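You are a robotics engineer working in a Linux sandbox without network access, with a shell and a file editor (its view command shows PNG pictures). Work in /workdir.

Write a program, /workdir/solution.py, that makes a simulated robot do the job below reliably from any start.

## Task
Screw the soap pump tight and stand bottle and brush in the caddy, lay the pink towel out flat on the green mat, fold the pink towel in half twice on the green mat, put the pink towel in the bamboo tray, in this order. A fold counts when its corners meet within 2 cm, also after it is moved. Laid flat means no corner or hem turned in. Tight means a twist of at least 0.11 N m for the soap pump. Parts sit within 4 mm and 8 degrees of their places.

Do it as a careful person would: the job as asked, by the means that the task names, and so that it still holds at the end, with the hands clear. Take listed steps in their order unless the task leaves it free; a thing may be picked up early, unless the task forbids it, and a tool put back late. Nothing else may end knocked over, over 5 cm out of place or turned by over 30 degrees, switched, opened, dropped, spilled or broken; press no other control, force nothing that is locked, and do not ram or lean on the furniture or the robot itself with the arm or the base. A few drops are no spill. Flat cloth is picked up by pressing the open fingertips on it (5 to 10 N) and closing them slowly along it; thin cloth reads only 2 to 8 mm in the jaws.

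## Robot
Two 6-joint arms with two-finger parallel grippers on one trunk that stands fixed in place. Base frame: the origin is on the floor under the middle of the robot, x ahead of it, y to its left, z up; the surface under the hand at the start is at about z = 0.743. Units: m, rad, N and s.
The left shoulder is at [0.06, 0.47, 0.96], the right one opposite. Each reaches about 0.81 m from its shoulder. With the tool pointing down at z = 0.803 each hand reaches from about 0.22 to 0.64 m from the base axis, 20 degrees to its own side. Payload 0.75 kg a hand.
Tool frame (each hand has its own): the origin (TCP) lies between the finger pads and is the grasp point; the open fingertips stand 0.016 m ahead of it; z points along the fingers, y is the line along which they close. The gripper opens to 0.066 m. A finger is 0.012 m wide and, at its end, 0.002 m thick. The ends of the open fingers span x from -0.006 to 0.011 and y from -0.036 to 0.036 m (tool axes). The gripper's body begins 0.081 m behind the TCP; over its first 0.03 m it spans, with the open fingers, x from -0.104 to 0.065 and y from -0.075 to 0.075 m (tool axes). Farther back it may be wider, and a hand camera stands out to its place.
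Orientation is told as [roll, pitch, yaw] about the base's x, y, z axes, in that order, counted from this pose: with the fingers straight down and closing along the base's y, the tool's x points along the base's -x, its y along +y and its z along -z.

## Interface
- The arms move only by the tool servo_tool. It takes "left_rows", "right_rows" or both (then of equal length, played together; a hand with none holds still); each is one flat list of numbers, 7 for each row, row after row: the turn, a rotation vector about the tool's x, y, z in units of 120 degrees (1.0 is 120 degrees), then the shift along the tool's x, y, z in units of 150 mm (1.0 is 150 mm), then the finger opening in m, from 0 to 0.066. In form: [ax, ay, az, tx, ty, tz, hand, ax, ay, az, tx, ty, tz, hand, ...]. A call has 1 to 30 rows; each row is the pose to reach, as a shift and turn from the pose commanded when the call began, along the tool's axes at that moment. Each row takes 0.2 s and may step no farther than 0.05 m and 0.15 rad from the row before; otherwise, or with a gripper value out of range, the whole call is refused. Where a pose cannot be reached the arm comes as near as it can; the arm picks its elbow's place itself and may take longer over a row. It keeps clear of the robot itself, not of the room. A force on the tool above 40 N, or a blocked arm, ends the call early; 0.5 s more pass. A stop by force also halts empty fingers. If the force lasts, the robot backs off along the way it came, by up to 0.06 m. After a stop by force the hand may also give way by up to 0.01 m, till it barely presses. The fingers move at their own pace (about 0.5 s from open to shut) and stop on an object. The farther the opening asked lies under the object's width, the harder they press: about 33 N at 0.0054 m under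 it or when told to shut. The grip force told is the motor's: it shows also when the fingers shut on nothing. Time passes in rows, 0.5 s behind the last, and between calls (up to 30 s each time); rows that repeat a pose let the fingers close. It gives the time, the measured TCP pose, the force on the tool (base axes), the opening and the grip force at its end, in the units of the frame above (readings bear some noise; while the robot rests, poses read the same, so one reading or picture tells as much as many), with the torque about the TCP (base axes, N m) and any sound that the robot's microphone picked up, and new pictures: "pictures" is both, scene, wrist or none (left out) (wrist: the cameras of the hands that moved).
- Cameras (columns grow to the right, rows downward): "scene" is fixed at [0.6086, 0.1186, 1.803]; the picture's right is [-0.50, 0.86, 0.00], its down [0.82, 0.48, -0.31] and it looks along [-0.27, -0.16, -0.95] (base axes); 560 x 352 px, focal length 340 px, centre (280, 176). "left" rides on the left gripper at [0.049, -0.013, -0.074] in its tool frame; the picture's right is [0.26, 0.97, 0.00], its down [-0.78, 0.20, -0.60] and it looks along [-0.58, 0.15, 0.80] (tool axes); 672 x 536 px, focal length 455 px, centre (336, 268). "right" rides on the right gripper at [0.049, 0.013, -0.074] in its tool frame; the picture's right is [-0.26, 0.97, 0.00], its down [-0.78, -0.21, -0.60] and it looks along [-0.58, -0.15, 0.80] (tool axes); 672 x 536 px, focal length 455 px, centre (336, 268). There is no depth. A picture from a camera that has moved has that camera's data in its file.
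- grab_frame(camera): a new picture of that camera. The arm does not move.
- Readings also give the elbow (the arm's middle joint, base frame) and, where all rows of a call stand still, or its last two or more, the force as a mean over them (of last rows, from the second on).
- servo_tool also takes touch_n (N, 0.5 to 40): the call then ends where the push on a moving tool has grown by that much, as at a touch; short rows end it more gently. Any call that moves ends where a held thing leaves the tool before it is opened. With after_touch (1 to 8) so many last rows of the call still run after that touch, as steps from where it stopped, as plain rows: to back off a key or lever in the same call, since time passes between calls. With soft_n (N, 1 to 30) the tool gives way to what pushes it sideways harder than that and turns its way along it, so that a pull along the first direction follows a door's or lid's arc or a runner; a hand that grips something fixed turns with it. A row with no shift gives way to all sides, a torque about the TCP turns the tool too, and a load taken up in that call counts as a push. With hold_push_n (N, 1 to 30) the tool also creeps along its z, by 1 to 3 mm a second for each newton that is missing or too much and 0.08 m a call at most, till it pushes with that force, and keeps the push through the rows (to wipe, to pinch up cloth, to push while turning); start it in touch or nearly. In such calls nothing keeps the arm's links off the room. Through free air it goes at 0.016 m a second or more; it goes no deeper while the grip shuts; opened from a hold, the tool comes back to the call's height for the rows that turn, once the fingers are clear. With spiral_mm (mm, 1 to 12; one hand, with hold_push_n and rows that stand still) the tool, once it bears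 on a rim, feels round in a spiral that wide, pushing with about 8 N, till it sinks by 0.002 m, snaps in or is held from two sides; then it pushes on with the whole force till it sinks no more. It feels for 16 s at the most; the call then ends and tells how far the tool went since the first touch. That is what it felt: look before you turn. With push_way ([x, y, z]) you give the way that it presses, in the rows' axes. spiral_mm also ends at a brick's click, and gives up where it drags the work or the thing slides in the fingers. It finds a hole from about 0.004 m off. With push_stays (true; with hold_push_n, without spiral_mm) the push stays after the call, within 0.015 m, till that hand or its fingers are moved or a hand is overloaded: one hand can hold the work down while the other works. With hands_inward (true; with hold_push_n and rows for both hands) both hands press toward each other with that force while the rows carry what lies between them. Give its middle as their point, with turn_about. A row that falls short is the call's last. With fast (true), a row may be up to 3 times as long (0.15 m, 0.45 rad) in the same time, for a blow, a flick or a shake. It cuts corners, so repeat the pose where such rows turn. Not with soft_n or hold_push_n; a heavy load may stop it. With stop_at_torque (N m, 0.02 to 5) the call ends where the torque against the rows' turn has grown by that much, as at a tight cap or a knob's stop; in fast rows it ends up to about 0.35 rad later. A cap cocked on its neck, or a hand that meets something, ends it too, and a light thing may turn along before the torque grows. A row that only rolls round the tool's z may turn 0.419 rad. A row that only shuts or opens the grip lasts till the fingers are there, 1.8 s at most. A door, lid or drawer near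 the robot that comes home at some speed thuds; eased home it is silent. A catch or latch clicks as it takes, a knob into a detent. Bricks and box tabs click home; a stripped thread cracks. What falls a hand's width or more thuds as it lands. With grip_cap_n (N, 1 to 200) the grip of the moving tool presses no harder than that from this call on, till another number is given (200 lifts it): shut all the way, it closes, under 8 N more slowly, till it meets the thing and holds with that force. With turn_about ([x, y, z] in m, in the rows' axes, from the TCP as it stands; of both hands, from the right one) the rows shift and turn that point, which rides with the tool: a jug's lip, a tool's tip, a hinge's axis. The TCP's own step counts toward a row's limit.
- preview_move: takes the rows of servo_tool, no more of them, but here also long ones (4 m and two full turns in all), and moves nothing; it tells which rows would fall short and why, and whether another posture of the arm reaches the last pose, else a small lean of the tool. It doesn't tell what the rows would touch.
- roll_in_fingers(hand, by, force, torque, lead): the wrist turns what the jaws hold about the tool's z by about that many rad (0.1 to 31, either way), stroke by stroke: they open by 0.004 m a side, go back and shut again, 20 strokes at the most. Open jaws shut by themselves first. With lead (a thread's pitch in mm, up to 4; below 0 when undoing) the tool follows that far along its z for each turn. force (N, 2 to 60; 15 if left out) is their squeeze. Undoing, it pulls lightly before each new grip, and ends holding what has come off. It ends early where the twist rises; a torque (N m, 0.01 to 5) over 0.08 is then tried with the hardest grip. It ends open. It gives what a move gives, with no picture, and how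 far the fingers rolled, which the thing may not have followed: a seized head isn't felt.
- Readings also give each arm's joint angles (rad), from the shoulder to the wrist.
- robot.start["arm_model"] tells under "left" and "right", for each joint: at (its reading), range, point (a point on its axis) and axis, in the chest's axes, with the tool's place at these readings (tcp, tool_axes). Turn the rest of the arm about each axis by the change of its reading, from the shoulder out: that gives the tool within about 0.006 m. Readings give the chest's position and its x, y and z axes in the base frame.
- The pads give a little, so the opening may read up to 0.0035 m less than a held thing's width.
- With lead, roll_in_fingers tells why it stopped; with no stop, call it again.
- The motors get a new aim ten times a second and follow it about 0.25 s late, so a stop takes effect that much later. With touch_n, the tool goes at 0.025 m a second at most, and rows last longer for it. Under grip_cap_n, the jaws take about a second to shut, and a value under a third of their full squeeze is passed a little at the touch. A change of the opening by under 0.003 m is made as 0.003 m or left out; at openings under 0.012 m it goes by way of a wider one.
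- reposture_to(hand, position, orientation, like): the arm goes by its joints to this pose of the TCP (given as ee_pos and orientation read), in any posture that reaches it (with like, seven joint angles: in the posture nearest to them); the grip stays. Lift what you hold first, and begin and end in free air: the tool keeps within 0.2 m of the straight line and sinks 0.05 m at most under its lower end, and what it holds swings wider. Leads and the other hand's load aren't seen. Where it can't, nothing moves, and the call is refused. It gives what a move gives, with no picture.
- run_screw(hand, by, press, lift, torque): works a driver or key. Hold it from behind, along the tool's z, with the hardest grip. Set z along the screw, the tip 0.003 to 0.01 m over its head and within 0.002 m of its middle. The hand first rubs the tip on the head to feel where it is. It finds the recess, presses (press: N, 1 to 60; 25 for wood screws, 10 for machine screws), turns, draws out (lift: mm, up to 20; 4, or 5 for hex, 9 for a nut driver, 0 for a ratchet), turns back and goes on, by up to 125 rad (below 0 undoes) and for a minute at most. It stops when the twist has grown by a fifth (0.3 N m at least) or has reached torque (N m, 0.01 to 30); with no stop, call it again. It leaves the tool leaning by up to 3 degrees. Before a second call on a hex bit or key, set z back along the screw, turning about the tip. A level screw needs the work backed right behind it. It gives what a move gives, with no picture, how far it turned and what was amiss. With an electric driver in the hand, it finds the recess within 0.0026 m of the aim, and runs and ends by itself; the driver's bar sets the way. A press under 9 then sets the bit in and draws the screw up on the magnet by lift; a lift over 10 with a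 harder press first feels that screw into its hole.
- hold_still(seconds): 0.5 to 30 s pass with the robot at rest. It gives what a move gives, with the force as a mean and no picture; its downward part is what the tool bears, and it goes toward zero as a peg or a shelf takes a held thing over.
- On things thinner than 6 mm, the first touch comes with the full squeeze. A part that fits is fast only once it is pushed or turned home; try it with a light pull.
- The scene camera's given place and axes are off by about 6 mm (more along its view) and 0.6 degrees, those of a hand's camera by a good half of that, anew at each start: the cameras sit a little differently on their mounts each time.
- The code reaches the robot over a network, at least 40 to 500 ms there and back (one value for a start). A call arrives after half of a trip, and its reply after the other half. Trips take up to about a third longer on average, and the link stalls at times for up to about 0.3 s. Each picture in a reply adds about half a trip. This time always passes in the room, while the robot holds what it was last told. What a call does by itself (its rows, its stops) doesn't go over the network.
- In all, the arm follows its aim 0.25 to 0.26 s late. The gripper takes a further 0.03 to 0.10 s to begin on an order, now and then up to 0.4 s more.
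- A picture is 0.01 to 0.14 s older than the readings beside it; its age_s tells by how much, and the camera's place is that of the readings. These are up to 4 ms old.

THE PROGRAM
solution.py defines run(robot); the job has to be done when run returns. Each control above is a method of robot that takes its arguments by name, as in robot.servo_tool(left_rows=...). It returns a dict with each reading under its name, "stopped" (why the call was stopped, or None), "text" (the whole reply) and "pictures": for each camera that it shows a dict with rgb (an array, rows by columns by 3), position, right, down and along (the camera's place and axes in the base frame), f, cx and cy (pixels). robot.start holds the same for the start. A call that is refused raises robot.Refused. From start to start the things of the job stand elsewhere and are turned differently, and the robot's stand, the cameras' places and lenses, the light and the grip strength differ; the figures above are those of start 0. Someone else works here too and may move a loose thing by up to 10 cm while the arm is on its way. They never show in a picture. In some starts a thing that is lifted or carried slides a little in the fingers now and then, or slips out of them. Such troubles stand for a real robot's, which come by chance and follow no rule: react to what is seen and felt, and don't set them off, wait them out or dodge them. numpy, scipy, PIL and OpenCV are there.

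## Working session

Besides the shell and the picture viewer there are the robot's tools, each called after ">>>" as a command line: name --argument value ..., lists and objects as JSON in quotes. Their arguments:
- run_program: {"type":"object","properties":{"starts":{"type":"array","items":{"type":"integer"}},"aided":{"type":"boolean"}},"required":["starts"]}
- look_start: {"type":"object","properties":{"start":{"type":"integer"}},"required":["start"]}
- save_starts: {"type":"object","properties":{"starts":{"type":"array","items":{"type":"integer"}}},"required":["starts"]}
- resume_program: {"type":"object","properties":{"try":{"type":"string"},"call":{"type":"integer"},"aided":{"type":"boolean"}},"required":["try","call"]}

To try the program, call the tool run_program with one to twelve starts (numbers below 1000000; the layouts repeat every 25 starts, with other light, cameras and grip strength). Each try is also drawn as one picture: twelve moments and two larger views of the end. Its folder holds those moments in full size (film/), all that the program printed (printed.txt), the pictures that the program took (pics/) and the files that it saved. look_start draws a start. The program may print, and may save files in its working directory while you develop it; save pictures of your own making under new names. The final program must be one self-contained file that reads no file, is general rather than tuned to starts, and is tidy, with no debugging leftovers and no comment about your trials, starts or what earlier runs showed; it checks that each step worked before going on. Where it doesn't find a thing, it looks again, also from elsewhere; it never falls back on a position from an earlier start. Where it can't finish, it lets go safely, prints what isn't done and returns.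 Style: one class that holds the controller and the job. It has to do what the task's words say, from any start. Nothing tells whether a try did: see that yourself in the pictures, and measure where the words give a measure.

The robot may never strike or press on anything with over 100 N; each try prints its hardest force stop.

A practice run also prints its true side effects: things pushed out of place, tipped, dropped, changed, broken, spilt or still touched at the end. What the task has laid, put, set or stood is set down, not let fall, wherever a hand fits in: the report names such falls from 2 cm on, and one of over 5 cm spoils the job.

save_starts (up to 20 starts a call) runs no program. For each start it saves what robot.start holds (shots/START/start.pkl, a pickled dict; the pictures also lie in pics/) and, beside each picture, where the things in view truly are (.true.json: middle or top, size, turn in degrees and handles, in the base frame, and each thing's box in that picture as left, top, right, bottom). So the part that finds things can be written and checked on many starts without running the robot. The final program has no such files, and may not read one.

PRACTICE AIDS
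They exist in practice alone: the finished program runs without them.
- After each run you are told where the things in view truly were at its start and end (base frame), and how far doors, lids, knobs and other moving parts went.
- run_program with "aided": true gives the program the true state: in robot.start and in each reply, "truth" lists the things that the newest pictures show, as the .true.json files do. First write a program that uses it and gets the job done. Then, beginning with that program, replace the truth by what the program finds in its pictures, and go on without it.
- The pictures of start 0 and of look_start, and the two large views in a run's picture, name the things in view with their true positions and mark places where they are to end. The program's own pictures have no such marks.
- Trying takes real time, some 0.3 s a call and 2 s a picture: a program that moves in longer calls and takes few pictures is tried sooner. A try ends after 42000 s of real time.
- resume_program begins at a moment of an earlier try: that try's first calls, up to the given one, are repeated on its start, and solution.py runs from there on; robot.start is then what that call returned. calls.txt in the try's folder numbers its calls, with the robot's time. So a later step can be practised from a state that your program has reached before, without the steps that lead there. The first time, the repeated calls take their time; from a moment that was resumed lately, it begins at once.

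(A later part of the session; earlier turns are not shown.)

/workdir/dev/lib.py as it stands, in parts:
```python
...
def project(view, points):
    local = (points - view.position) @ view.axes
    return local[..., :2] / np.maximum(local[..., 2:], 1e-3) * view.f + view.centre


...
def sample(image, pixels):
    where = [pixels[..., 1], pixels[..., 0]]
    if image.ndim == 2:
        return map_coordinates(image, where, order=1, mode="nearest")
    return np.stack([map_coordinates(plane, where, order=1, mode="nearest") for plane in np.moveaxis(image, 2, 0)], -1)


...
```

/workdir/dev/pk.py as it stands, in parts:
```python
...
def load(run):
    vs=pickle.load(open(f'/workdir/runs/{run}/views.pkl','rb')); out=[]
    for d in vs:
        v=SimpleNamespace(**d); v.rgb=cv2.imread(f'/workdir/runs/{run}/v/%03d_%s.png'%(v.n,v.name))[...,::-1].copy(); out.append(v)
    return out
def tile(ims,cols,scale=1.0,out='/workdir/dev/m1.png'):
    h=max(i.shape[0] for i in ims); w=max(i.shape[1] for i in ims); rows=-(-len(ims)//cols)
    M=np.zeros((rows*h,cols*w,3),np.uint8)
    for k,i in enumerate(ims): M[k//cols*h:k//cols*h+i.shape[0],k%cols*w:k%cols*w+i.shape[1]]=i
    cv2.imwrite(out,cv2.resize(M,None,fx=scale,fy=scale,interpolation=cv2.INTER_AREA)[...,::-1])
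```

```bash
cd /workdir/dev; cat src/b_things.py; cat pk.py; cat mock.py; cat /tmp/t.py; ls /workdir/runs | tr '\n' ' '; ls cal
```

```text
# ---------------------------------------------------------------- the small things in pictures

def lathed(*rings, middle=(0.0, 0.0)):
    """Points of a convex round body, from rings of (radius, height) in millimetres."""
    around = np.array([level(angle) for angle in np.linspace(0, 2 * np.pi, 24, endpoint=False)])
    return np.vstack([radius * around + [*middle, height] for radius, height in rings]) / 1000


def rounded_box(half_x, half_y, radius, bottom, top, x=0.0):
    return np.vstack([lathed((radius, bottom), (radius, top), middle=(x + i * (half_x - radius), k * (half_y - radius)))
                      for i in (-1, 1) for k in (-1, 1)])


def black(bright, red, blue):
    neutral = (np.abs(red) < 0.14) & (np.abs(red + blue - 0.04) < 0.2)
    return [neutral & (bright < limit) for limit in (0.3, 0.4, 0.5, 0.62, 0.76, 0.92)]


def slate(bright, red, blue):
    neutral = (np.abs(red) < 0.16) & (np.abs(red + blue - 0.06) < 0.18)
    return [neutral & (bright * np.exp(4 * (red - blue)) < limit) for limit in (0.36, 0.45, 0.55, 0.66, 0.78, 0.92)]


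def amber(bright, red, blue):
    return [(red - blue > 2 * limit) & (red > limit) & (blue < -0.03) & (bright < 0.9) for limit in (0.13, 0.2, 0.28)]


def wooden(bright, red, blue):
    return [(red - blue > limit) & (red > 0.08) & (red < 0.34) & (red + blue < 0) & (bright > 0.45) for limit in (0.3, 0.42)]


def resting(height, tilt, roll, count, period=2 * np.pi):
    """The poses in which a thing can rest on the table, turned in so many steps."""
    return [(height * UP, about_z(period * k / count) @ about_y(tilt) @ about_z(roll)) for k in range(count)]


def shape_of(name, parts, masks, contrast, poses, columns, width=0.0, bulk=(), holes=(), cover=()):
    """A thing as convex parts, with how its colour stands out and the poses in which it rests.

    Columns (middle, radius) enclose it; bulk is more of it in other colours; cover may hide the parts."""
    return SimpleNamespace(name=name, parts=parts, masks=masks, contrast=contrast, poses=poses, columns=columns,
                           width=width, bulk=list(bulk), holes=holes, cover=cover, middle=np.vstack(parts).mean(0))


SHOULDER = lathed((25, 69), (25, 78), (22.8, 85.5), (17.2, 90.5), (12, 94))
BOTTLE = shape_of("soap bottle", [SHOULDER, lathed((10, 90), (10, 108))], amber, [0.8, -1, -0.2], resting(0, 0, 0, 1),
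                  [([0, 0, 0.082], 0.026)], 0.049, [lathed((26, 0), (26, 85), (12, 108))])
DISPENSER = shape_of("soap bottle with its pump", [SHOULDER], amber, BOTTLE.contrast, BOTTLE.poses,
                     [([0, 0, 0.112], 0.028)], 0.031, BOTTLE.bulk + [lathed((17, 90), (17, 140))],
                     cover=[lathed((17, 93), (17, 116), (11, 138))])
BRUSH = shape_of("brush", [lathed((18.5, 22), (18.5, 34)), lathed((8, 36), (13.5, 48), (15, 56), (13.4, 62), (7, 66))],
                 wooden, [1, 0, -1], resting(0, 0, 0, 1), [([0, 0, 0.047], 0.02)], 0.029, [lathed((20, 0), (20, 34))])
PUMP = shape_of("soap pump", [lathed((15.7, 0), (15.7, 17), (13.5, 21)), lathed((4.5, 20), (4.5, 36)),
                              lathed((9.7, 33.7), (9.7, 42.8)), rounded_box(13.4, 3, 1, 36.8, 41.8, 13.4)],
                black, [0, -1, 0], resting(0, 0, 0, 12) + resting(0.0195, 1.79, 1.32, 18) + resting(0.0195, 1.79, -1.32, 18),
                [([0, 0, 0.012], 0.02), ([0.012, 0, 0.035], 0.016)], 0.031)
CADDY = shape_of("caddy", [rounded_box(68, 34, 12, 0, 34)], slate, [-2.2, 0, 1.2], resting(0, 0, 0, 15, np.pi),
                 [([x, 0, -0.004], 0.04) for x in (-0.036, 0, 0.036)],
                 holes=[lathed((26, 33.5), middle=(30, 0)), lathed((20, 33.5), middle=(-36, 0))])
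SHAPES = {shape.name: shape for shape in (CADDY, BOTTLE, DISPENSER, BRUSH, PUMP)}
HOLES = {DISPENSER.name: np.array([0.030, 0, 0.034]), BRUSH.name: np.array([-0.036, 0, 0.034])}
NECK = np.array([0, 0, 0.108])
COLLAR_GRIP = 0.0215        # of the TCP over the pump's lower rim
# How far a fit may stray from a pose (shift and turn): seen from afar, from close by, and in the fingers.
ON_TABLE = np.array([0.008, 0.008, 0.0008, 0.003, 0.003, 0.2])
CLOSE_BY = np.array([0.008, 0.008, 0.004, 0.003, 0.003, 0.06])
IN_HAND = np.array([0.003, 0.003, 0.003, 0.006, 0.006, 0.06])


def placed(pose, points):
    return pose[0] + points @ pose[1].T


def in_frame(frame, pose):
    return (pose[0] - frame[0]) @ frame[1], frame[1].T @ pose[1]


def compose(frame, pose):
    return placed(frame, pose[0]), frame[1] @ pose[1]


def alike(first, second, distance, angle):
    return norm(first[0] - second[0]) < distance and norm(turn_of(first[1].T @ second[1])) < angle


def gripper_points(opening):
    """Points on the fingers, the body and the camera of a gripper (tool axes)."""
    fingers = [[x, side * (opening / 2 + y), TIP - h] for h in np.arange(0, 0.095, 0.012) for side in (1, -1)
               for x in (-0.003 - 0.37 * h, 0.009 + 0.2 * h) for y in (0, 0.002 + 0.42 * h)]
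    body = [[x, y, z] for x in np.linspace(-0.104, 0.065, 8) for y in np.linspace(-0.075, 0.075, 7) for z in (-0.081, -0.13)]
    return np.array(fingers + body + [[x, y, -0.062] for x in (0.04, 0.065) for y in (-0.03, 0, 0.03)])


def hulls(view, parts):
    """For each convex part, the points that make its outline in a picture, and their pixels."""
    for part in parts:
        pixels = project(view, part).astype(np.float32)
        order = cv2.convexHull(pixels, returnPoints=False)[:, 0]
        yield part[order], pixels[order]


def silhouette(view, parts):
    mask = np.zeros(view.rgb.shape[:2], np.uint8)
    for _, pixels in hulls(view, parts):
        cv2.fillConvexPoly(mask, np.int32(np.clip(pixels, -2000, 2000) * 8), 1, shift=3)
    return mask > 0


def contour(view, parts):
    """Points along the outline of a body, and the outward direction of each in the picture."""
    shapes, points, normals = list(hulls(view, parts)), [], []
    for corners, pixels in shapes:
        corners, pixels = np.vstack([corners, corners[:1]]), np.vstack([pixels, pixels[:1]])
        steps = np.diff(pixels, axis=0)
        marks = np.r_[0, np.cumsum(norm(steps))]
        along = np.arange(0.5, marks[-1], max(2.5, marks[-1] / 120))
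        edge = np.searchsorted(marks, along) - 1
        spots = corners[edge] + (corners[edge + 1] - corners[edge]) * ((along - marks[edge]) / norm(steps)[edge])[:, None]
        outward = unit(steps[edge])[:, ::-1] * [1, -1]
        free = [all(cv2.pointPolygonTest(hull, tuple(pixel), False) < 0 for _, hull in shapes)
                for pixel in project(view, spots) + 2 * outward]
        points.append(spots[free])
        normals.append(outward[free])
    return np.vstack(points), np.vstack(normals)


def fit_outline(view, shape, pose, spread, hidden=False, reach=0.008):
    """Moves a shape's pose until its outline lies on the edges in a picture.

    Returns the pose and the share of the visible outline that met an edge."""
    image = np.log(cv2.GaussianBlur(view.rgb.astype(np.float32), (0, 0), 0.8) + 8) @ np.float32(shape.contrast)
    hidden = (finger_mask(view) | hidden | silhouette(view, [placed(pose, part) for part in shape.cover])).astype(np.float32)
    centre, axes, change = placed(pose, shape.middle), pose[1], np.zeros(6)

    def moved(x):
        turned = turn(x[3:]) @ axes
        return centre + x[:3] - turned @ shape.middle, turned

    for reach in np.maximum(np.array([reach, reach / 2, 0.002, 0.001]) * view.f / norm(centre - view.position), 2):
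        groups = [shape.parts] + [[hole] for hole in shape.holes]
        points, normals = map(np.vstack, zip(*(contour(view, [placed(pose, part) for part in group]) for group in groups)))
        pixels, steps = project(view, points), np.arange(-reach - 1, reach + 1.1, 0.5)
        across = pixels[:, None] + normals[:, None] * steps[:, None]
        fall = -(np.gradient(sample(image, across), axis=1) * (sample(hidden, across) == 0))[:, 1:-1]
        visible = within(image, pixels, 4) & (sample(hidden, pixels) == 0)
        good = visible & (fall.max(1) > 0.015)
        found = pixels + normals * (steps[1] + 0.5 * peak_places(fall))[:, None]
        local = (points - pose[0]) @ pose[1]

        def misfit(x):
            return np.sum((project(view, placed(moved(x), local)) - found) * normals, 1)[good]

        def robust(x):
            values = 3 * misfit(x) / reach
            return np.r_[5 * x / spread, np.sign(values) * reach / 3 * np.sqrt(np.log1p(values ** 2))]

        change = least_squares(robust, change, x_scale=spread, max_nfev=12).x
        pose = moved(change)
    return pose, np.sum(np.abs(misfit(change)) < reach) / max(visible.sum(), 0.3 * len(points))


def ground_height(mat, point):
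    return MAT_Z if np.all(np.abs(((point - at_height(mat, 0)) @ about_z(mat[2]))[:2]) < MAT_HALF) else TABLE_Z


def centroid(mask):
    moments = cv2.moments(mask.view(np.uint8), True)
    return np.array([moments["m10"], moments["m01"]]) / max(moments["m00"], 1)


def match_blob(view, shape, blob, visible, mat):
    """The resting poses that put a thing's silhouette on a blob, each after its overlap with it."""
    middle, pixel, area = shape.middle, centroid(blob), np.count_nonzero(blob)
    options = []
    for origin, axes in shape.poses:
        height = placed((origin, axes), middle)[2]
        height += ground_height(mat, on_plane(view, pixel, TABLE_Z + height))
        spot = on_plane(view, pixel, height)
        drawn = silhouette(view, [placed((spot - axes @ middle, axes), part) for part in shape.parts]) & visible
        if not (0.2 < spot[0] < 0.84 and -0.27 < spot[1] < 0.62 and 0.4 < np.count_nonzero(drawn) / area < 2.5):
            break
        pose = on_plane(view, 2 * pixel - centroid(drawn), height) - axes @ middle, axes
        drawn = silhouette(view, [placed(pose, part) for part in shape.parts]) & visible
        options.append((np.count_nonzero(drawn & blob) / np.count_nonzero(drawn | blob), pose))
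    return options


def find(view, shape, mat, hidden=False):
    """The pose of a thing that rests on the table in a picture, or None."""
    visible, options = ~(finger_mask(view) | hidden), []
    bright, red, blue = colours(view.rgb, view.white, 0.7)
    for mask in shape.masks(bright, red, blue):
        for blob in blobs(opened(mask & visible, 3 if view.name == "scene" else 5), 25)[:12]:
            blob = silhouette_of(blob)
            if shape.masks is not amber or np.median(red[blob]) > 0.3:
                options += match_blob(view, shape, blob, visible, mat)
    ranked, options = sorted(options, key=lambda option: -option[0]), []
    for overlap, pose in ranked:
        if overlap > 0.55 and len(options) < 4 and not any(alike(pose, other, 0.004, 0.4) for _, other in options):
            options.append((overlap, pose))
    if shape is CADDY:
        options += [(overlap, (pose[0], pose[1] @ about_z(np.pi))) for overlap, pose in options]
    fits = [(overlap, *fit_outline(view, shape, pose, ON_TABLE, hidden)) for overlap, pose in options]
    _, pose, quality = max(fits, key=lambda fit: fit[0] + 2 * fit[2], default=(0, None, 0))
    return pose if quality > 0.6 else None


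def silhouette_of(blob):
    return cv2.fillPoly(np.zeros(blob.shape, np.uint8), [np.int32(outline(blob))], 1) > 0


import sys,pickle,cv2,numpy as np
sys.path.insert(0,'/workdir/dev')
from lib import *
def load(run):
    vs=pickle.load(open(f'/workdir/runs/{run}/views.pkl','rb')); out=[]
    for d in vs:
        v=SimpleNamespace(**d); v.rgb=cv2.imread(f'/workdir/runs/{run}/v/%03d_%s.png'%(v.n,v.name))[...,::-1].copy(); out.append(v)
    return out
def tile(ims,cols,scale=1.0,out='/workdir/dev/m1.png'):
    h=max(i.shape[0] for i in ims); w=max(i.shape[1] for i in ims); rows=-(-len(ims)//cols)
    M=np.zeros((rows*h,cols*w,3),np.uint8)
    for k,i in enumerate(ims): M[k//cols*h:k//cols*h+i.shape[0],k%cols*w:k%cols*w+i.shape[1]]=i
    cv2.imwrite(out,cv2.resize(M,None,fx=scale,fy=scale,interpolation=cv2.INTER_AREA)[...,::-1])
"""kinematic dry run: perfect arms, no pictures"""
import sys,pickle; sys.path.insert(0,'/workdir/dev')
import lib; from lib import *
np.set_printoptions(precision=3,suppress=True,linewidth=170)
lib.mm=mm=lambda v: np.round(np.asarray(v)*1000,1)
class Mock(Job):
    def __init__(s,mat=(.38,-.005,0)):
        super().__init__(SimpleNamespace(start=pickle.load(open('/workdir/shots/0/start.pkl','rb')))); s.mat=np.array(mat); s.t=0; s.variant=0; s.loud=True
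        for h in HANDS: s.arm[h].goal=PARK_POSTURE.copy(); s.arm[h].sure=True
        s.trail={h:[] for h in HANDS}
    def say(s,*a):
        if s.loud: print('[%.1f]'%s.t,*a)
    def tw(s): return {'own_corners':[s.on_mat(x,y-.02) for x in(-.14,.14) for y in (-.215,.215)]}
    def state(s,n): pass
    def joints(s,h): return s.arm[h].goal
    def pose(s,h): p,R=s.goal(h); return p+.005*UP,R
    def read_joints(s,h): return s.arm[h].goal
    def width(s,h): return max(s.arm[h].opening,.003)
    def play(s,tracks,**o): s.t+=.2*len(next(iter(tracks.values())))+.7
    def follow(s,paths,openings=None,free=True,**o):
        n=max(map(len,paths.values())); s.t+=.2*n+.7
        for h,p in paths.items():
            p=np.array([s.arm[h].goal]+list(p)); s.trail[h]+=list(p); s.arm[h].goal=p[-1]
            if openings and h in openings: s.arm[h].opening=float(np.ravel(openings[h])[-1])
            P,R=s.goal(h); s.say(h,len(p)-1,'tip',mm(P+R@FINGERTIP),'lean %.0f'%np.degrees(np.arccos(-R[2,2])),'q',p[-1],'maxstep %.2f'%np.abs(np.diff(p,axis=0)).max())
    def look(s,name):
        s.t+=.4
        v=s.hand_view(name,s.joints(name)) if name!='scene' else SimpleNamespace(name=name)
        return v
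import sys; sys.path.insert(0,'/workdir/dev')
from mock import *
exec(open('/workdir/dev/exp/tw3.py').read())
for k,mat in enumerate([(.38,-.005,0),(.43,.045,0),(.43,-.005,0),(.38,.045,0)]*2):
    j=Mock(mat); j.loud=k==1; j.variant=k
    heap=norm(GRID[...,:2]-[.68,-.23])<.08
    lib.cloth_map=lambda v,z:(heap,~heap)
    lib.pink_mask=lambda v:None; lib.blobs=lambda m,n:[1]; lib.outline=lambda m:np.array([[336,100.]])
    lib.cloth_tip=lambda c,d,n=None:(np.array([.37,0,0]),-d) if abs(d[1])>.9 else (j.on_mat(-.1,.03),level(-.2))
    flat(j); fold1(j,k%3)
    j.tw=lambda:{'own_corners':[j.on_mat(-.14,y) for y in (-.235,-.235,.195,.195)]}
    T=[[(-.235,0),(-.235,0),(.195,0),(.195,0)],[(.02,0),(.02,0),(-.2,.2),(-.2,.2)]]
    n=[0]
    def tw():
        n[0]+=1; return {'own_corners':[j.on_mat(-.14,y,z) for y,z in T[min(n[0]-1,1)]]}
    j.tw=tw; fold2(j,[.2,.7][k//3%2]); print(k,j.t)
002_start1 004_start0 005_start0 005_start1 006_start0 006_start1 007_start0 007_start1 008_start0 008_start1 008_start2 008_start3 008_start4 008_start5 009_start0 009_start1 009_start5 010_start0 010_start1 010_start2 010_start3 010_start4 010_start5 011_start0 012_start0 013_start0 013_start1 013_start10 013_start11 013_start2 013_start3 013_start4 013_start5 013_start6 013_start7 013_start8 013_start9 014_start11 014_start2 014_start5 014_start9 015_start0 015_start1 015_start11 015_start2 015_start36 015_start9 016_start0 016_start1 016_start11 016_start2 016_start36 016_start9 0.3222_-0.1169_339.5.pkl
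0.3572_-0.1365_322.0.pkl
0.3593_-0.0788_275.0.pkl
0.3756_-0.0996_314.5.pkl
0.3953_-0.0618_285.8.pkl
0.4347_-0.0920_483.6.pkl
```

```bash
cd /workdir/runs; for s in 0 1 2 3 4 5 6 7 8 9 10 11; do echo == $s; grep -E "FAIL|fold1|fold2|state" 013_start$s/printed.txt | cut -c1-160; done; cat 013_start0/printed.txt | cut -c1-220 | head -60; python3 -c "
import json;print(json.dumps([t for t in json.load(open('/workdir/shots/0/pics/000_scene.true.json')) if 'towel' in str(t.get('name',''))] if isinstance(json.load(open('/workdir/shots/0/pics/000_scene.true.json')),list) else json.load(open('/workdir/shots/0/pics/000_scene.true.json')))[:1800])"
```

```text
== 0
[ 39.5 r 329] FAIL the left hand cannot reach [ 0.357 -0.065  0.777]
== 1
[155.1 r1517] FAIL the towel's corners were not found
== 2
[ 38.2 r 370] FAIL the left hand cannot reach [ 0.284 -0.111  0.802]
== 3
[ 99.2 r 861] state flat time 99.2
[104.8 r 879] FAIL the left hand cannot reach [0.562 0.13  0.759]
== 4
[ 96.7 r 853] state flat time 96.7
[106.4 r 919] fold1 1 True
[106.4 r 919] FAIL the right hand cannot reach [ 0.627 -0.208  0.82 ]
== 5
[103.8 r 937] state flat time 103.8
[111.6 r 988] fold1 2 True
[119.6 r1055] state fold1 time 119.6
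[131.6 r1085] fold2 0.7 True
[144.6 r1186] FAIL the right hand cannot reach [0.304 0.083 0.799]
== 6
[ 60.2 r 376] FAIL the left hand cannot reach [ 0.378 -0.042  0.757]
== 7
[171.0 r1481] state flat time 171.0
[181.2 r1572] fold1 1 True
[190.9 r1663] state fold1 time 190.9
[207.0 r1716] fold2 0.2 True
[228.2 r1832] state fold2 time 228.2
== 8
[128.0 r1067] state flat time 128.0
[128.0 r1068] FAIL the right hand cannot reach [0.537 0.146 0.743]
== 9
[146.8 r1155] state flat time 146.8
[159.2 r1216] fold1 0 True
[171.0 r1355] state fold1 time 171.0
[191.9 r1448] fold2 0.7 True
[205.1 r1592] FAIL the right hand cannot reach [0.296 0.115 0.8  ]
== 10
[104.7 r 779] FAIL the right hand cannot reach [0.447 0.001 0.764]
== 11
[ 75.9 r 561] FAIL the towel slipped from the fingers
[  7.8 r  18] mat [ 0.3758 -0.0059  0.0008] scene [-4.1  1.4 -2.   2.9  5.6 -2.8] (array([-14.3,  -8.7,   4. ,  42.4,  22. ,  15.5]), array([ 47. , -12.4, -75. ])) (array([ -9. , -10.4,   8.6,  19.4,  21.5,  11.2]), arra
[ 17.5 r  68] press [1.6]
[ 22.2 r 137] width [np.float64(9.0)]
[ 31.0 r 237] length 0.41300629109701004
[ 31.0 r 244] TOWEL [[316, -52, 979], [423, -97, 1159], [351, -27, 1385], [423, -81, 1270]] 0.1 1.417 tips [[260, 236, 1019], [346, -73, 1398]] [66.0, 8.5]
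[ 39.5 r 329] corner left [356.7 -40.7   0. ] [-0.1241 -0.9923 -0.    ]
[ 39.5 r 329] FAIL the left hand cannot reach [ 0.357 -0.065  0.777]
{"time_s": 0.0, "things": [{"name": "stone caddy", "centre": [0.323, 0.336, 0.757], "size": [0.068, 0.136, 0.034], "yaw": -95.0, "tilt": 0, "foot_top_z": [0.74, 0.774], "box": [366, 217, 407, 266]}, {"name": "soap bottle", "centre": [0.481, 0.389, 0.794], "size": [0.05, 0.05, 0.108], "yaw": 145.0, "tilt": 0, "foot_top_z": [0.74, 0.848], "box": [371, 289, 397, 309]}, {"name": "nail brush", "centre": [0.439, 0.316, 0.773], "size": [0.038, 0.038, 0.066], "yaw": -94.0, "tilt": 0, "foot_top_z": [0.74, 0.806], "box": [357, 265, 373, 279]}, {"name": "soap pump", "centre": [0.336, 0.429, 0.753], "size": [0.032, 0.043, 0.043], "yaw": 58.0, "tilt": 103, "foot_top_z": [0.728, 0.779], "box": [406, 251, 419, 270]}, {"name": "pink towel", "centre": [0.608, -0.288, 0.766], "corners": [[0.54, -0.378, 0.748], [0.693, -0.38, 0.755], [0.59, -0.146, 0.743], [0.558, -0.174, 0.75]], "top_z": 0.813, "own_corners": [[0.627, -0.371, 0.743], [0.671, -0.278, 0.743], [0.59, -0.146, 0.743], [0.65, -0.344, 0.805]], "lies_open": 0.2, "box": [122, 188, 206, 245]}, {"name": "green mat", "top": [0.38, -0.005, 0.743], "size": [0.52, 0.37], "yaw": -90.0}, {"name": "towel tray", "top": [0.37, -0.395, 0.746], "size": [0.196, 0.276], "yaw": -90.0}, {"name": "bamboo tray", "centre": [0.37, -0.395, 0.751], "size": [0.21, 0.29, 0.022], "yaw": -90.0, "tilt": 0, "foot_top_z": [0.74, 0.762], "box": [129, 97, 224, 194]}]}
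```

View /workdir/start0/pics/000_scene.png

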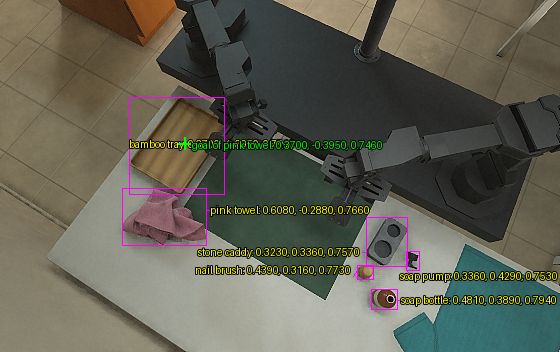

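```bash
cd /workdir/runs; for s in 5 7 9; do echo == $s; sed -n '/state flat/,$p' 013_start$s/printed.txt | cut -c1-200; done; cd /workdir/dev; cat > /tmp/a.py <<'E'
from pk import *
ims=[]
for s,t in ((3,99.2),(4,96.7),(5,103.8),(7,171),(8,128),(9,146.8)):
    vs=load('013_start%d'%s)
    v=[v for v in vs if v.name=='scene' and v.t<=t+.01][-1]
    G=np.stack(np.meshgrid(np.arange(.7,.15,-.001),np.arange(.35,-.35,-.001),[.748],indexing='ij'),-1)[:,:,0]
    ims.append(sample(v.rgb,project(v,G)))
tile(ims,3,.75)
E
PYTHONPATH=. python3 /tmp/a.py
```

```text
== 5
[103.8 r 937] state flat time 103.8
[103.8 r 938] TOWEL [[235, 188, 746], [517, 151, 753], [567, -229, 746], [273, -247, 747]] 0.96 0.766 tips [[505, 170, 886], [502, -222, 881]] [50.6, 50.2]
[107.6 r 953] press [ 4.6 -0.9]
[111.6 r 988] width [np.float64(4.6), np.float64(4.8)]
[111.6 r 988] fold1 2 True
[114.0 r1011] TOWEL [[238, 184, 746], [349, 166, 796], [366, -210, 813], [285, -248, 747]] 0.5 0.827 tips [[323, 147, 811], [361, -205, 809]] [4.6, 5.3]
[116.2 r1027] TOWEL [[238, 184, 746], [311, 171, 769], [325, -209, 775], [285, -248, 747]] 0.47 0.79 tips [[282, 150, 773], [321, -204, 771]] [4.6, 4.0]
[119.6 r1053] TOWEL [[238, 184, 746], [318, 183, 767], [331, -236, 766], [285, -248, 747]] 0.48 0.773 tips [[267, 172, 881], [305, -232, 882]] [49.9, 49.9]
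[119.6 r1055] state fold1 time 119.6
[119.6 r1055] TOWEL [[238, 184, 746], [318, 183, 767], [331, -236, 766], [285, -248, 747]] 0.48 0.773 tips [[267, 172, 881], [305, -232, 882]] [49.9, 49.9]
[128.7 r1072] press [2.9]
[130.6 r1078] right 12 at [ 375.9 -241.5  765.3] err [  4.4 -18.2   7.8] F [-0.6, -1.0, 3.6] w 21.1 stopped in row 7 (right hand): the force on the tool passed its limit at 42 N (the readings are from
[131.6 r1085] width [np.float64(4.0)]
[131.6 r1085] fold2 0.7 True
[140.6 r1150] TOWEL [[243, 109, 746], [237, 106, 750], [328, -281, 882], [403, -263, 784]] 0.39 0.951 tips [[261, 214, 936], [372, -225, 948]] [66.0, 2.6]
[144.6 r1183] TOWEL [[243, 110, 746], [237, 106, 750], [242, 20, 746], [347, -103, 773]] 0.33 0.784 tips [[262, 213, 939], [303, 60, 781]] [66.0, 2.6]
[144.6 r1186] FAIL the right hand cannot reach [0.304 0.083 0.799]
== 7
[171.0 r1481] state flat time 171.0
[171.0 r1483] TOWEL [[244, 218, 746], [455, 195, 752], [489, -191, 761], [296, -211, 746]] 0.77 0.784 tips [[504, 224, 883], [505, -178, 887]] [50.3, 50.0]
[176.8 r1511] press [4.9 7. ]
[181.2 r1572] width [np.float64(4.4), np.float64(3.7)]
[181.2 r1572] fold1 1 True
[183.3 r1610] TOWEL [[243, 218, 746], [343, 210, 814], [470, -190, 746], [294, -212, 746]] 0.56 0.814 tips [[338, 199, 806], [387, -194, 803]] [4.4, 3.7]
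[186.1 r1625] TOWEL [[243, 217, 746], [300, 210, 777], [450, -189, 746], [294, -212, 746]] 0.49 0.778 tips [[297, 199, 769], [348, -195, 770]] [4.4, 3.7]
[190.9 r1660] TOWEL [[243, 217, 746], [382, 238, 746], [452, -191, 746], [294, -212, 746]] 0.55 0.77 tips [[277, 205, 885], [327, -200, 886]] [50.3, 50.0]
[190.9 r1663] state fold1 time 190.9
[190.9 r1665] TOWEL [[243, 217, 746], [382, 238, 746], [452, -191, 746], [294, -212, 746]] 0.55 0.77 tips [[277, 205, 885], [327, -200, 886]] [50.3, 50.0]
[203.7 r1692] press [-1.9]
[205.8 r1705] right 12 at [ 439.8 -203.8  759.9] err [  3.3 -35.4   3.7] F [1.9, -1.1, 6.0] w 29.2 stopped in row 7 (right hand): the force on the tool passed its limit at 40 N (the readings are from 
[207.0 r1716] width [np.float64(2.6)]
[207.0 r1716] fold2 0.2 True
[214.2 r1769] TOWEL [[259, 192, 746], [458, 145, 746], [457, -198, 961], [289, -238, 743]] 0.56 0.961 tips [[258, 261, 938], [442, -200, 947]] [65.9, 2.2]
[218.2 r1795] TOWEL [[259, 192, 746], [458, 145, 746], [341, -75, 796], [289, -238, 743]] 0.52 0.797 tips [[258, 261, 937], [326, -75, 784]] [65.9, 2.2]
[228.2 r1830] TOWEL [[259, 192, 746], [458, 145, 746], [275, -84, 772], [289, -238, 743]] 0.52 0.788 tips [[257, 261, 936], [276, -580, 1076]] [65.9, 50.3]
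[228.2 r1832] state fold2 time 228.2
== 9
[146.8 r1155] state flat time 146.8
[146.8 r1157] TOWEL [[230, 198, 746], [527, 193, 751], [568, -211, 747], [276, -232, 749]] 0.95 0.764 tips [[503, 175, 889], [506, -221, 886]] [49.5, 50.2]
[154.6 r1176] press [1.2 0.8]
[159.2 r1216] width [np.float64(4.4), np.float64(4.4)]
[159.2 r1216] fold1 0 True
[162.5 r1267] TOWEL [[232, 198, 746], [304, 152, 817], [351, -185, 805], [281, -236, 749]] 0.51 0.821 tips [[301, 150, 803], [346, -183, 800]] [4.4, 4.4]
[165.8 r1287] TOWEL [[232, 198, 746], [265, 152, 783], [314, -184, 774], [281, -236, 749]] 0.47 0.79 tips [[262, 150, 768], [308, -184, 769]] [4.4, 4.4]
[171.0 r1350] TOWEL [[232, 198, 746], [215, 174, 754], [245, -210, 752], [281, -236, 748]] 0.5 0.767 tips [[262, 169, 888], [310, -204, 888]] [49.7, 49.7]
[171.0 r1355] state fold1 time 171.0
[171.0 r1357] TOWEL [[232, 198, 746], [215, 174, 754], [245, -210, 752], [281, -236, 748]] 0.5 0.767 tips [[262, 169, 888], [310, -204, 888]] [49.7, 49.7]
[183.8 r1386] right 3 at [ 328. -231.  775.] err [1.5 1.  7. ] F [-0.5, -0.9, 4.4] w 53.5 stopped in row 3 (right hand): the force on the tool passed its limit at 40 N (the readings are from after the
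[183.8 r1386] press [-5.]
[185.4 r1390] right 2 at [ 329.  -231.4  775. ] err [ 2.5  0.6 12. ] F [-0.2, -4.1, 8.1] w 53.0 stopped in row 2 (right hand): the force on the tool passed its limit at 45 N (the readings are from aft
[185.4 r1390] press [-5.]
[186.8 r1394] right 2 at [ 330.5 -231.   775.1] err [ 4.   1.  17.1] F [-0.6, -2.3, 7.2] w 53.2 stopped in row 2 (right hand): the force on the tool passed its limit at 53 N (the readings are from aft
[186.8 r1394] press [-5.]
[191.9 r1448] width [np.float64(2.6)]
[191.9 r1448] fold2 0.7 True
[199.9 r1538] TOWEL [[242, 156, 746], [225, 128, 754], [250, -203, 936], [328, -257, 777]] 0.4 0.959 tips [[272, 215, 936], [327, -203, 951]] [65.8, 2.4]
[205.1 r1585] TOWEL [[242, 156, 746], [225, 128, 754], [217, 93, 760], [303, -88, 777]] 0.32 0.797 tips [[270, 215, 935], [288, 98, 787]] [65.8, 2.4]
[205.1 r1592] FAIL the right hand cannot reach [0.296 0.115 0.8  ]Traceback (most recent call last):
  File "/tmp/a.py", line 1, in <module>
    from pk import *
  File "/workdir/dev/pk.py", line 1, in <module>
    import sys,pickle,cv2,numpy as np
ModuleNotFoundError: No module named 'cv2'
```

View /workdir/dev/m1.png

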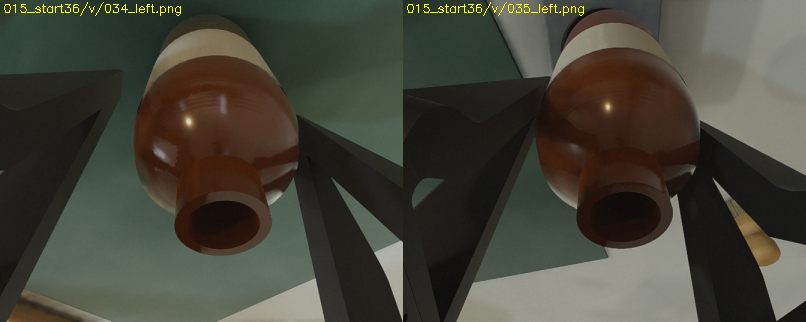

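```bash
cd /workdir/dev; sed -i '1i import sys; sys.path.insert(0,"/workdir/dev")' /tmp/a.py; python3 /tmp/a.py
```

```text
(no output)
```

View /workdir/dev/m1.png

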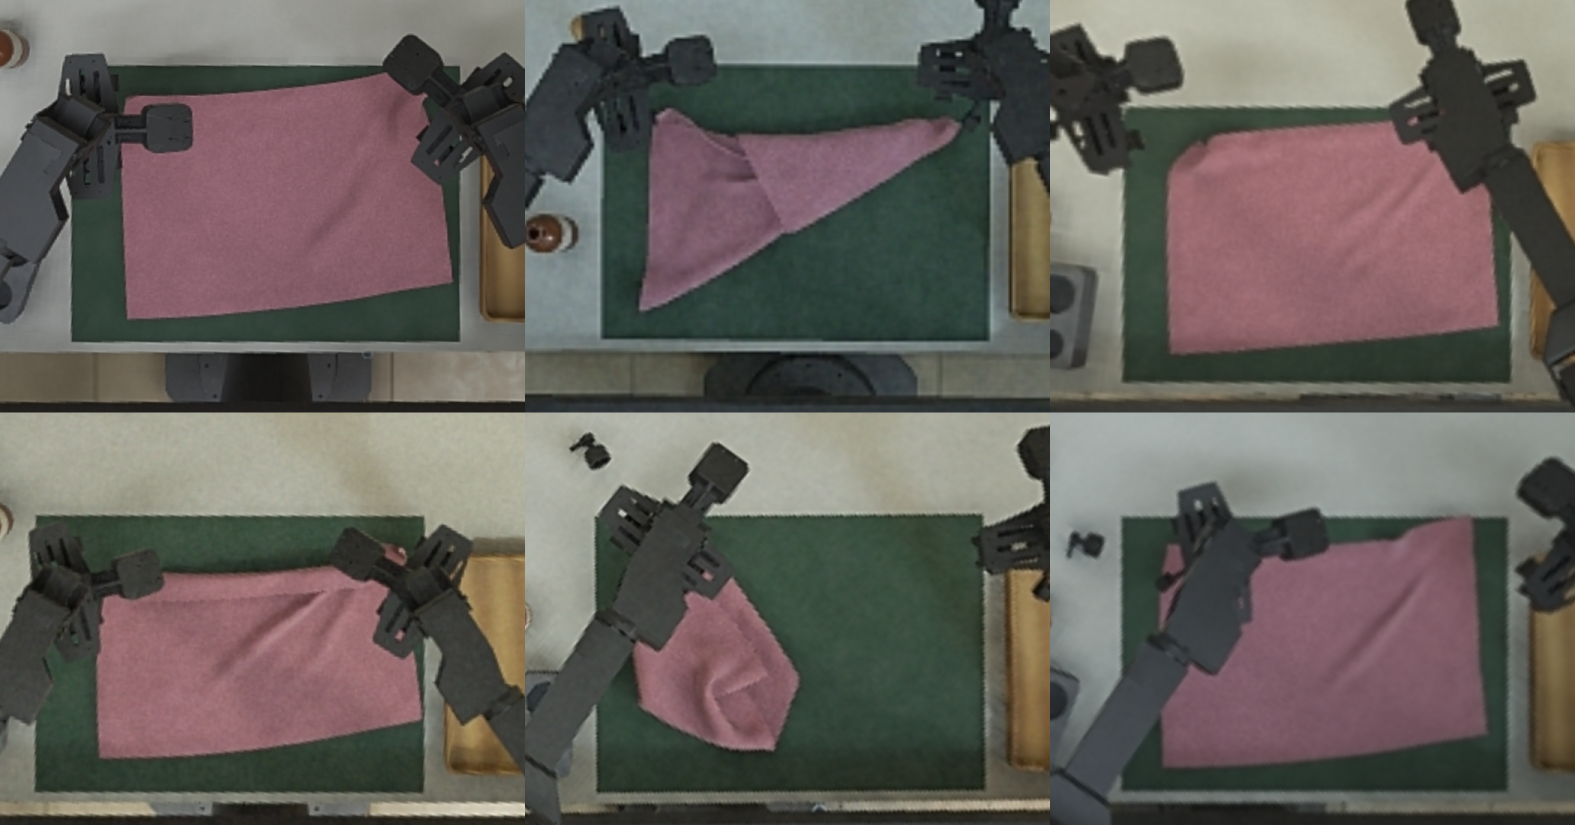

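```bash
cd /workdir/dev; cp src/p_towel.py /workdir/dev/old_towel.py; cat ed.py; python3 - <<'E'
import json,numpy as np
for s in range(25):
    T={t['name']:t for t in json.load(open(f'/workdir/shots/{s}/pics/000_scene.true.json'))['things']}
    m=np.array(T['green mat']['top']); c=T.get('stone caddy'); tr=T.get('bamboo tray')
    print(s,m[:2],T['green mat']['yaw'],'caddy',c and (np.round(np.array(c['centre'])-m,3)[:2],c['yaw']),'tray',tr and (np.round(np.array(tr['centre'])-m,3)[:2],tr['yaw']), 'shirt' , [k for k in T if 'shirt' in k.lower()])
E
```

```text
def sub(f,*pairs):
    s=open(f).read()
    for a,b in pairs:
        assert a in s,(f,a)
        s=s.replace(a,b)
    open(f,'w').write(s)
def between(f,a,b,new):
    s=open(f).read(); i=s.index(a); k=s.index(b,i+1) if b else len(s)
    open(f,'w').write(s[:i]+new+s[k:])
0 [ 0.38  -0.005] -90.0 caddy (array([-0.057,  0.341]), -95.0) tray (array([-0.01, -0.39]), -90.0) shirt []
1 [ 0.38  -0.005] -90.0 caddy (array([-0.084,  0.331]), -91.0) tray (array([-0.01, -0.39]), -90.0) shirt []
2 [ 0.38  -0.005] -90.0 caddy (array([-0.062,  0.332]), -92.0) tray (array([-0.01, -0.39]), -90.0) shirt []
3 [ 0.43  -0.005] -90.0 caddy (array([-0.079,  0.337]), -110.0) tray (array([-0.01, -0.39]), -90.0) shirt []
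4 [ 0.43  -0.005] -90.0 caddy (array([0.022, 0.429]), -177.0) tray (array([-0.01, -0.39]), -90.0) shirt ['teal t-shirt']
5 [ 0.38  -0.005] -90.0 caddy (array([-0.096,  0.335]), -97.0) tray (array([-0.01, -0.39]), -90.0) shirt []
6 [ 0.38  -0.005] -90.0 caddy (array([-0.097,  0.345]), -65.0) tray (array([-0.01, -0.39]), -90.0) shirt []
7 [0.38  0.045] -90.0 caddy (array([-0.062,  0.328]), -94.0) tray (array([-0.01, -0.39]), -90.0) shirt []
8 [ 0.38  -0.005] -90.0 caddy (array([-0.089,  0.325]), -91.0) tray None shirt []
9 [ 0.38  -0.005] -90.0 caddy (array([-0.086,  0.367]), -110.0) tray (array([-0.01, -0.39]), -90.0) shirt []
10 [ 0.38  -0.005] -90.0 caddy (array([-0.084,  0.342]), -92.0) tray (array([-0.01, -0.39]), -90.0) shirt []
11 [ 0.38  -0.005] -90.0 caddy (array([-0.099,  0.335]), -104.0) tray None shirt []
12 [ 0.38  -0.005] -90.0 caddy (array([-0.095,  0.326]), -86.0) tray (array([-0.01, -0.39]), -90.0) shirt []
13 [ 0.38  -0.005] -90.0 caddy (array([-0.081,  0.349]), -98.0) tray None shirt []
14 [0.43  0.045] -90.0 caddy (array([-0.09 ,  0.328]), -91.0) tray None shirt []
15 [ 0.38  -0.005] -90.0 caddy (array([-0.066,  0.315]), -91.0) tray (array([-0.01, -0.39]), -90.0) shirt []
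16 [ 0.38  -0.005] -90.0 caddy (array([-0.073,  0.312]), 81.0) tray (array([-0.01, -0.39]), -90.0) shirt []
17 [ 0.38  -0.005] -90.0 caddy (array([-0.095,  0.331]), -92.0) tray (array([-0.01, -0.39]), -90.0) shirt []
18 [0.43  0.045] -90.0 caddy (array([-0.085,  0.311]), -90.0) tray (array([-0.01, -0.39]), -90.0) shirt []
19 [0.43  0.045] -90.0 caddy (array([-0.087,  0.328]), -104.0) tray (array([-0.01, -0.39]), -90.0) shirt ['teal t-shirt']
20 [ 0.38  -0.005] -90.0 caddy (array([-0.102,  0.313]), -91.0) tray (array([-0.01, -0.39]), -90.0) shirt []
21 [ 0.38  -0.005] -90.0 caddy (array([-0.08,  0.32]), -90.0) tray None shirt []
22 [0.38  0.045] -90.0 caddy (array([-0.051,  0.383]), -113.0) tray (array([-0.01, -0.39]), -90.0) shirt []
23 [ 0.38  -0.005] -90.0 caddy (array([-0.094,  0.345]), -96.0) tray (array([-0.01, -0.39]), -90.0) shirt []
24 [ 0.38  -0.005] -90.0 caddy (array([-0.072,  0.338]), -87.0) tray (array([-0.01, -0.39]), -90.0) shirt []
```

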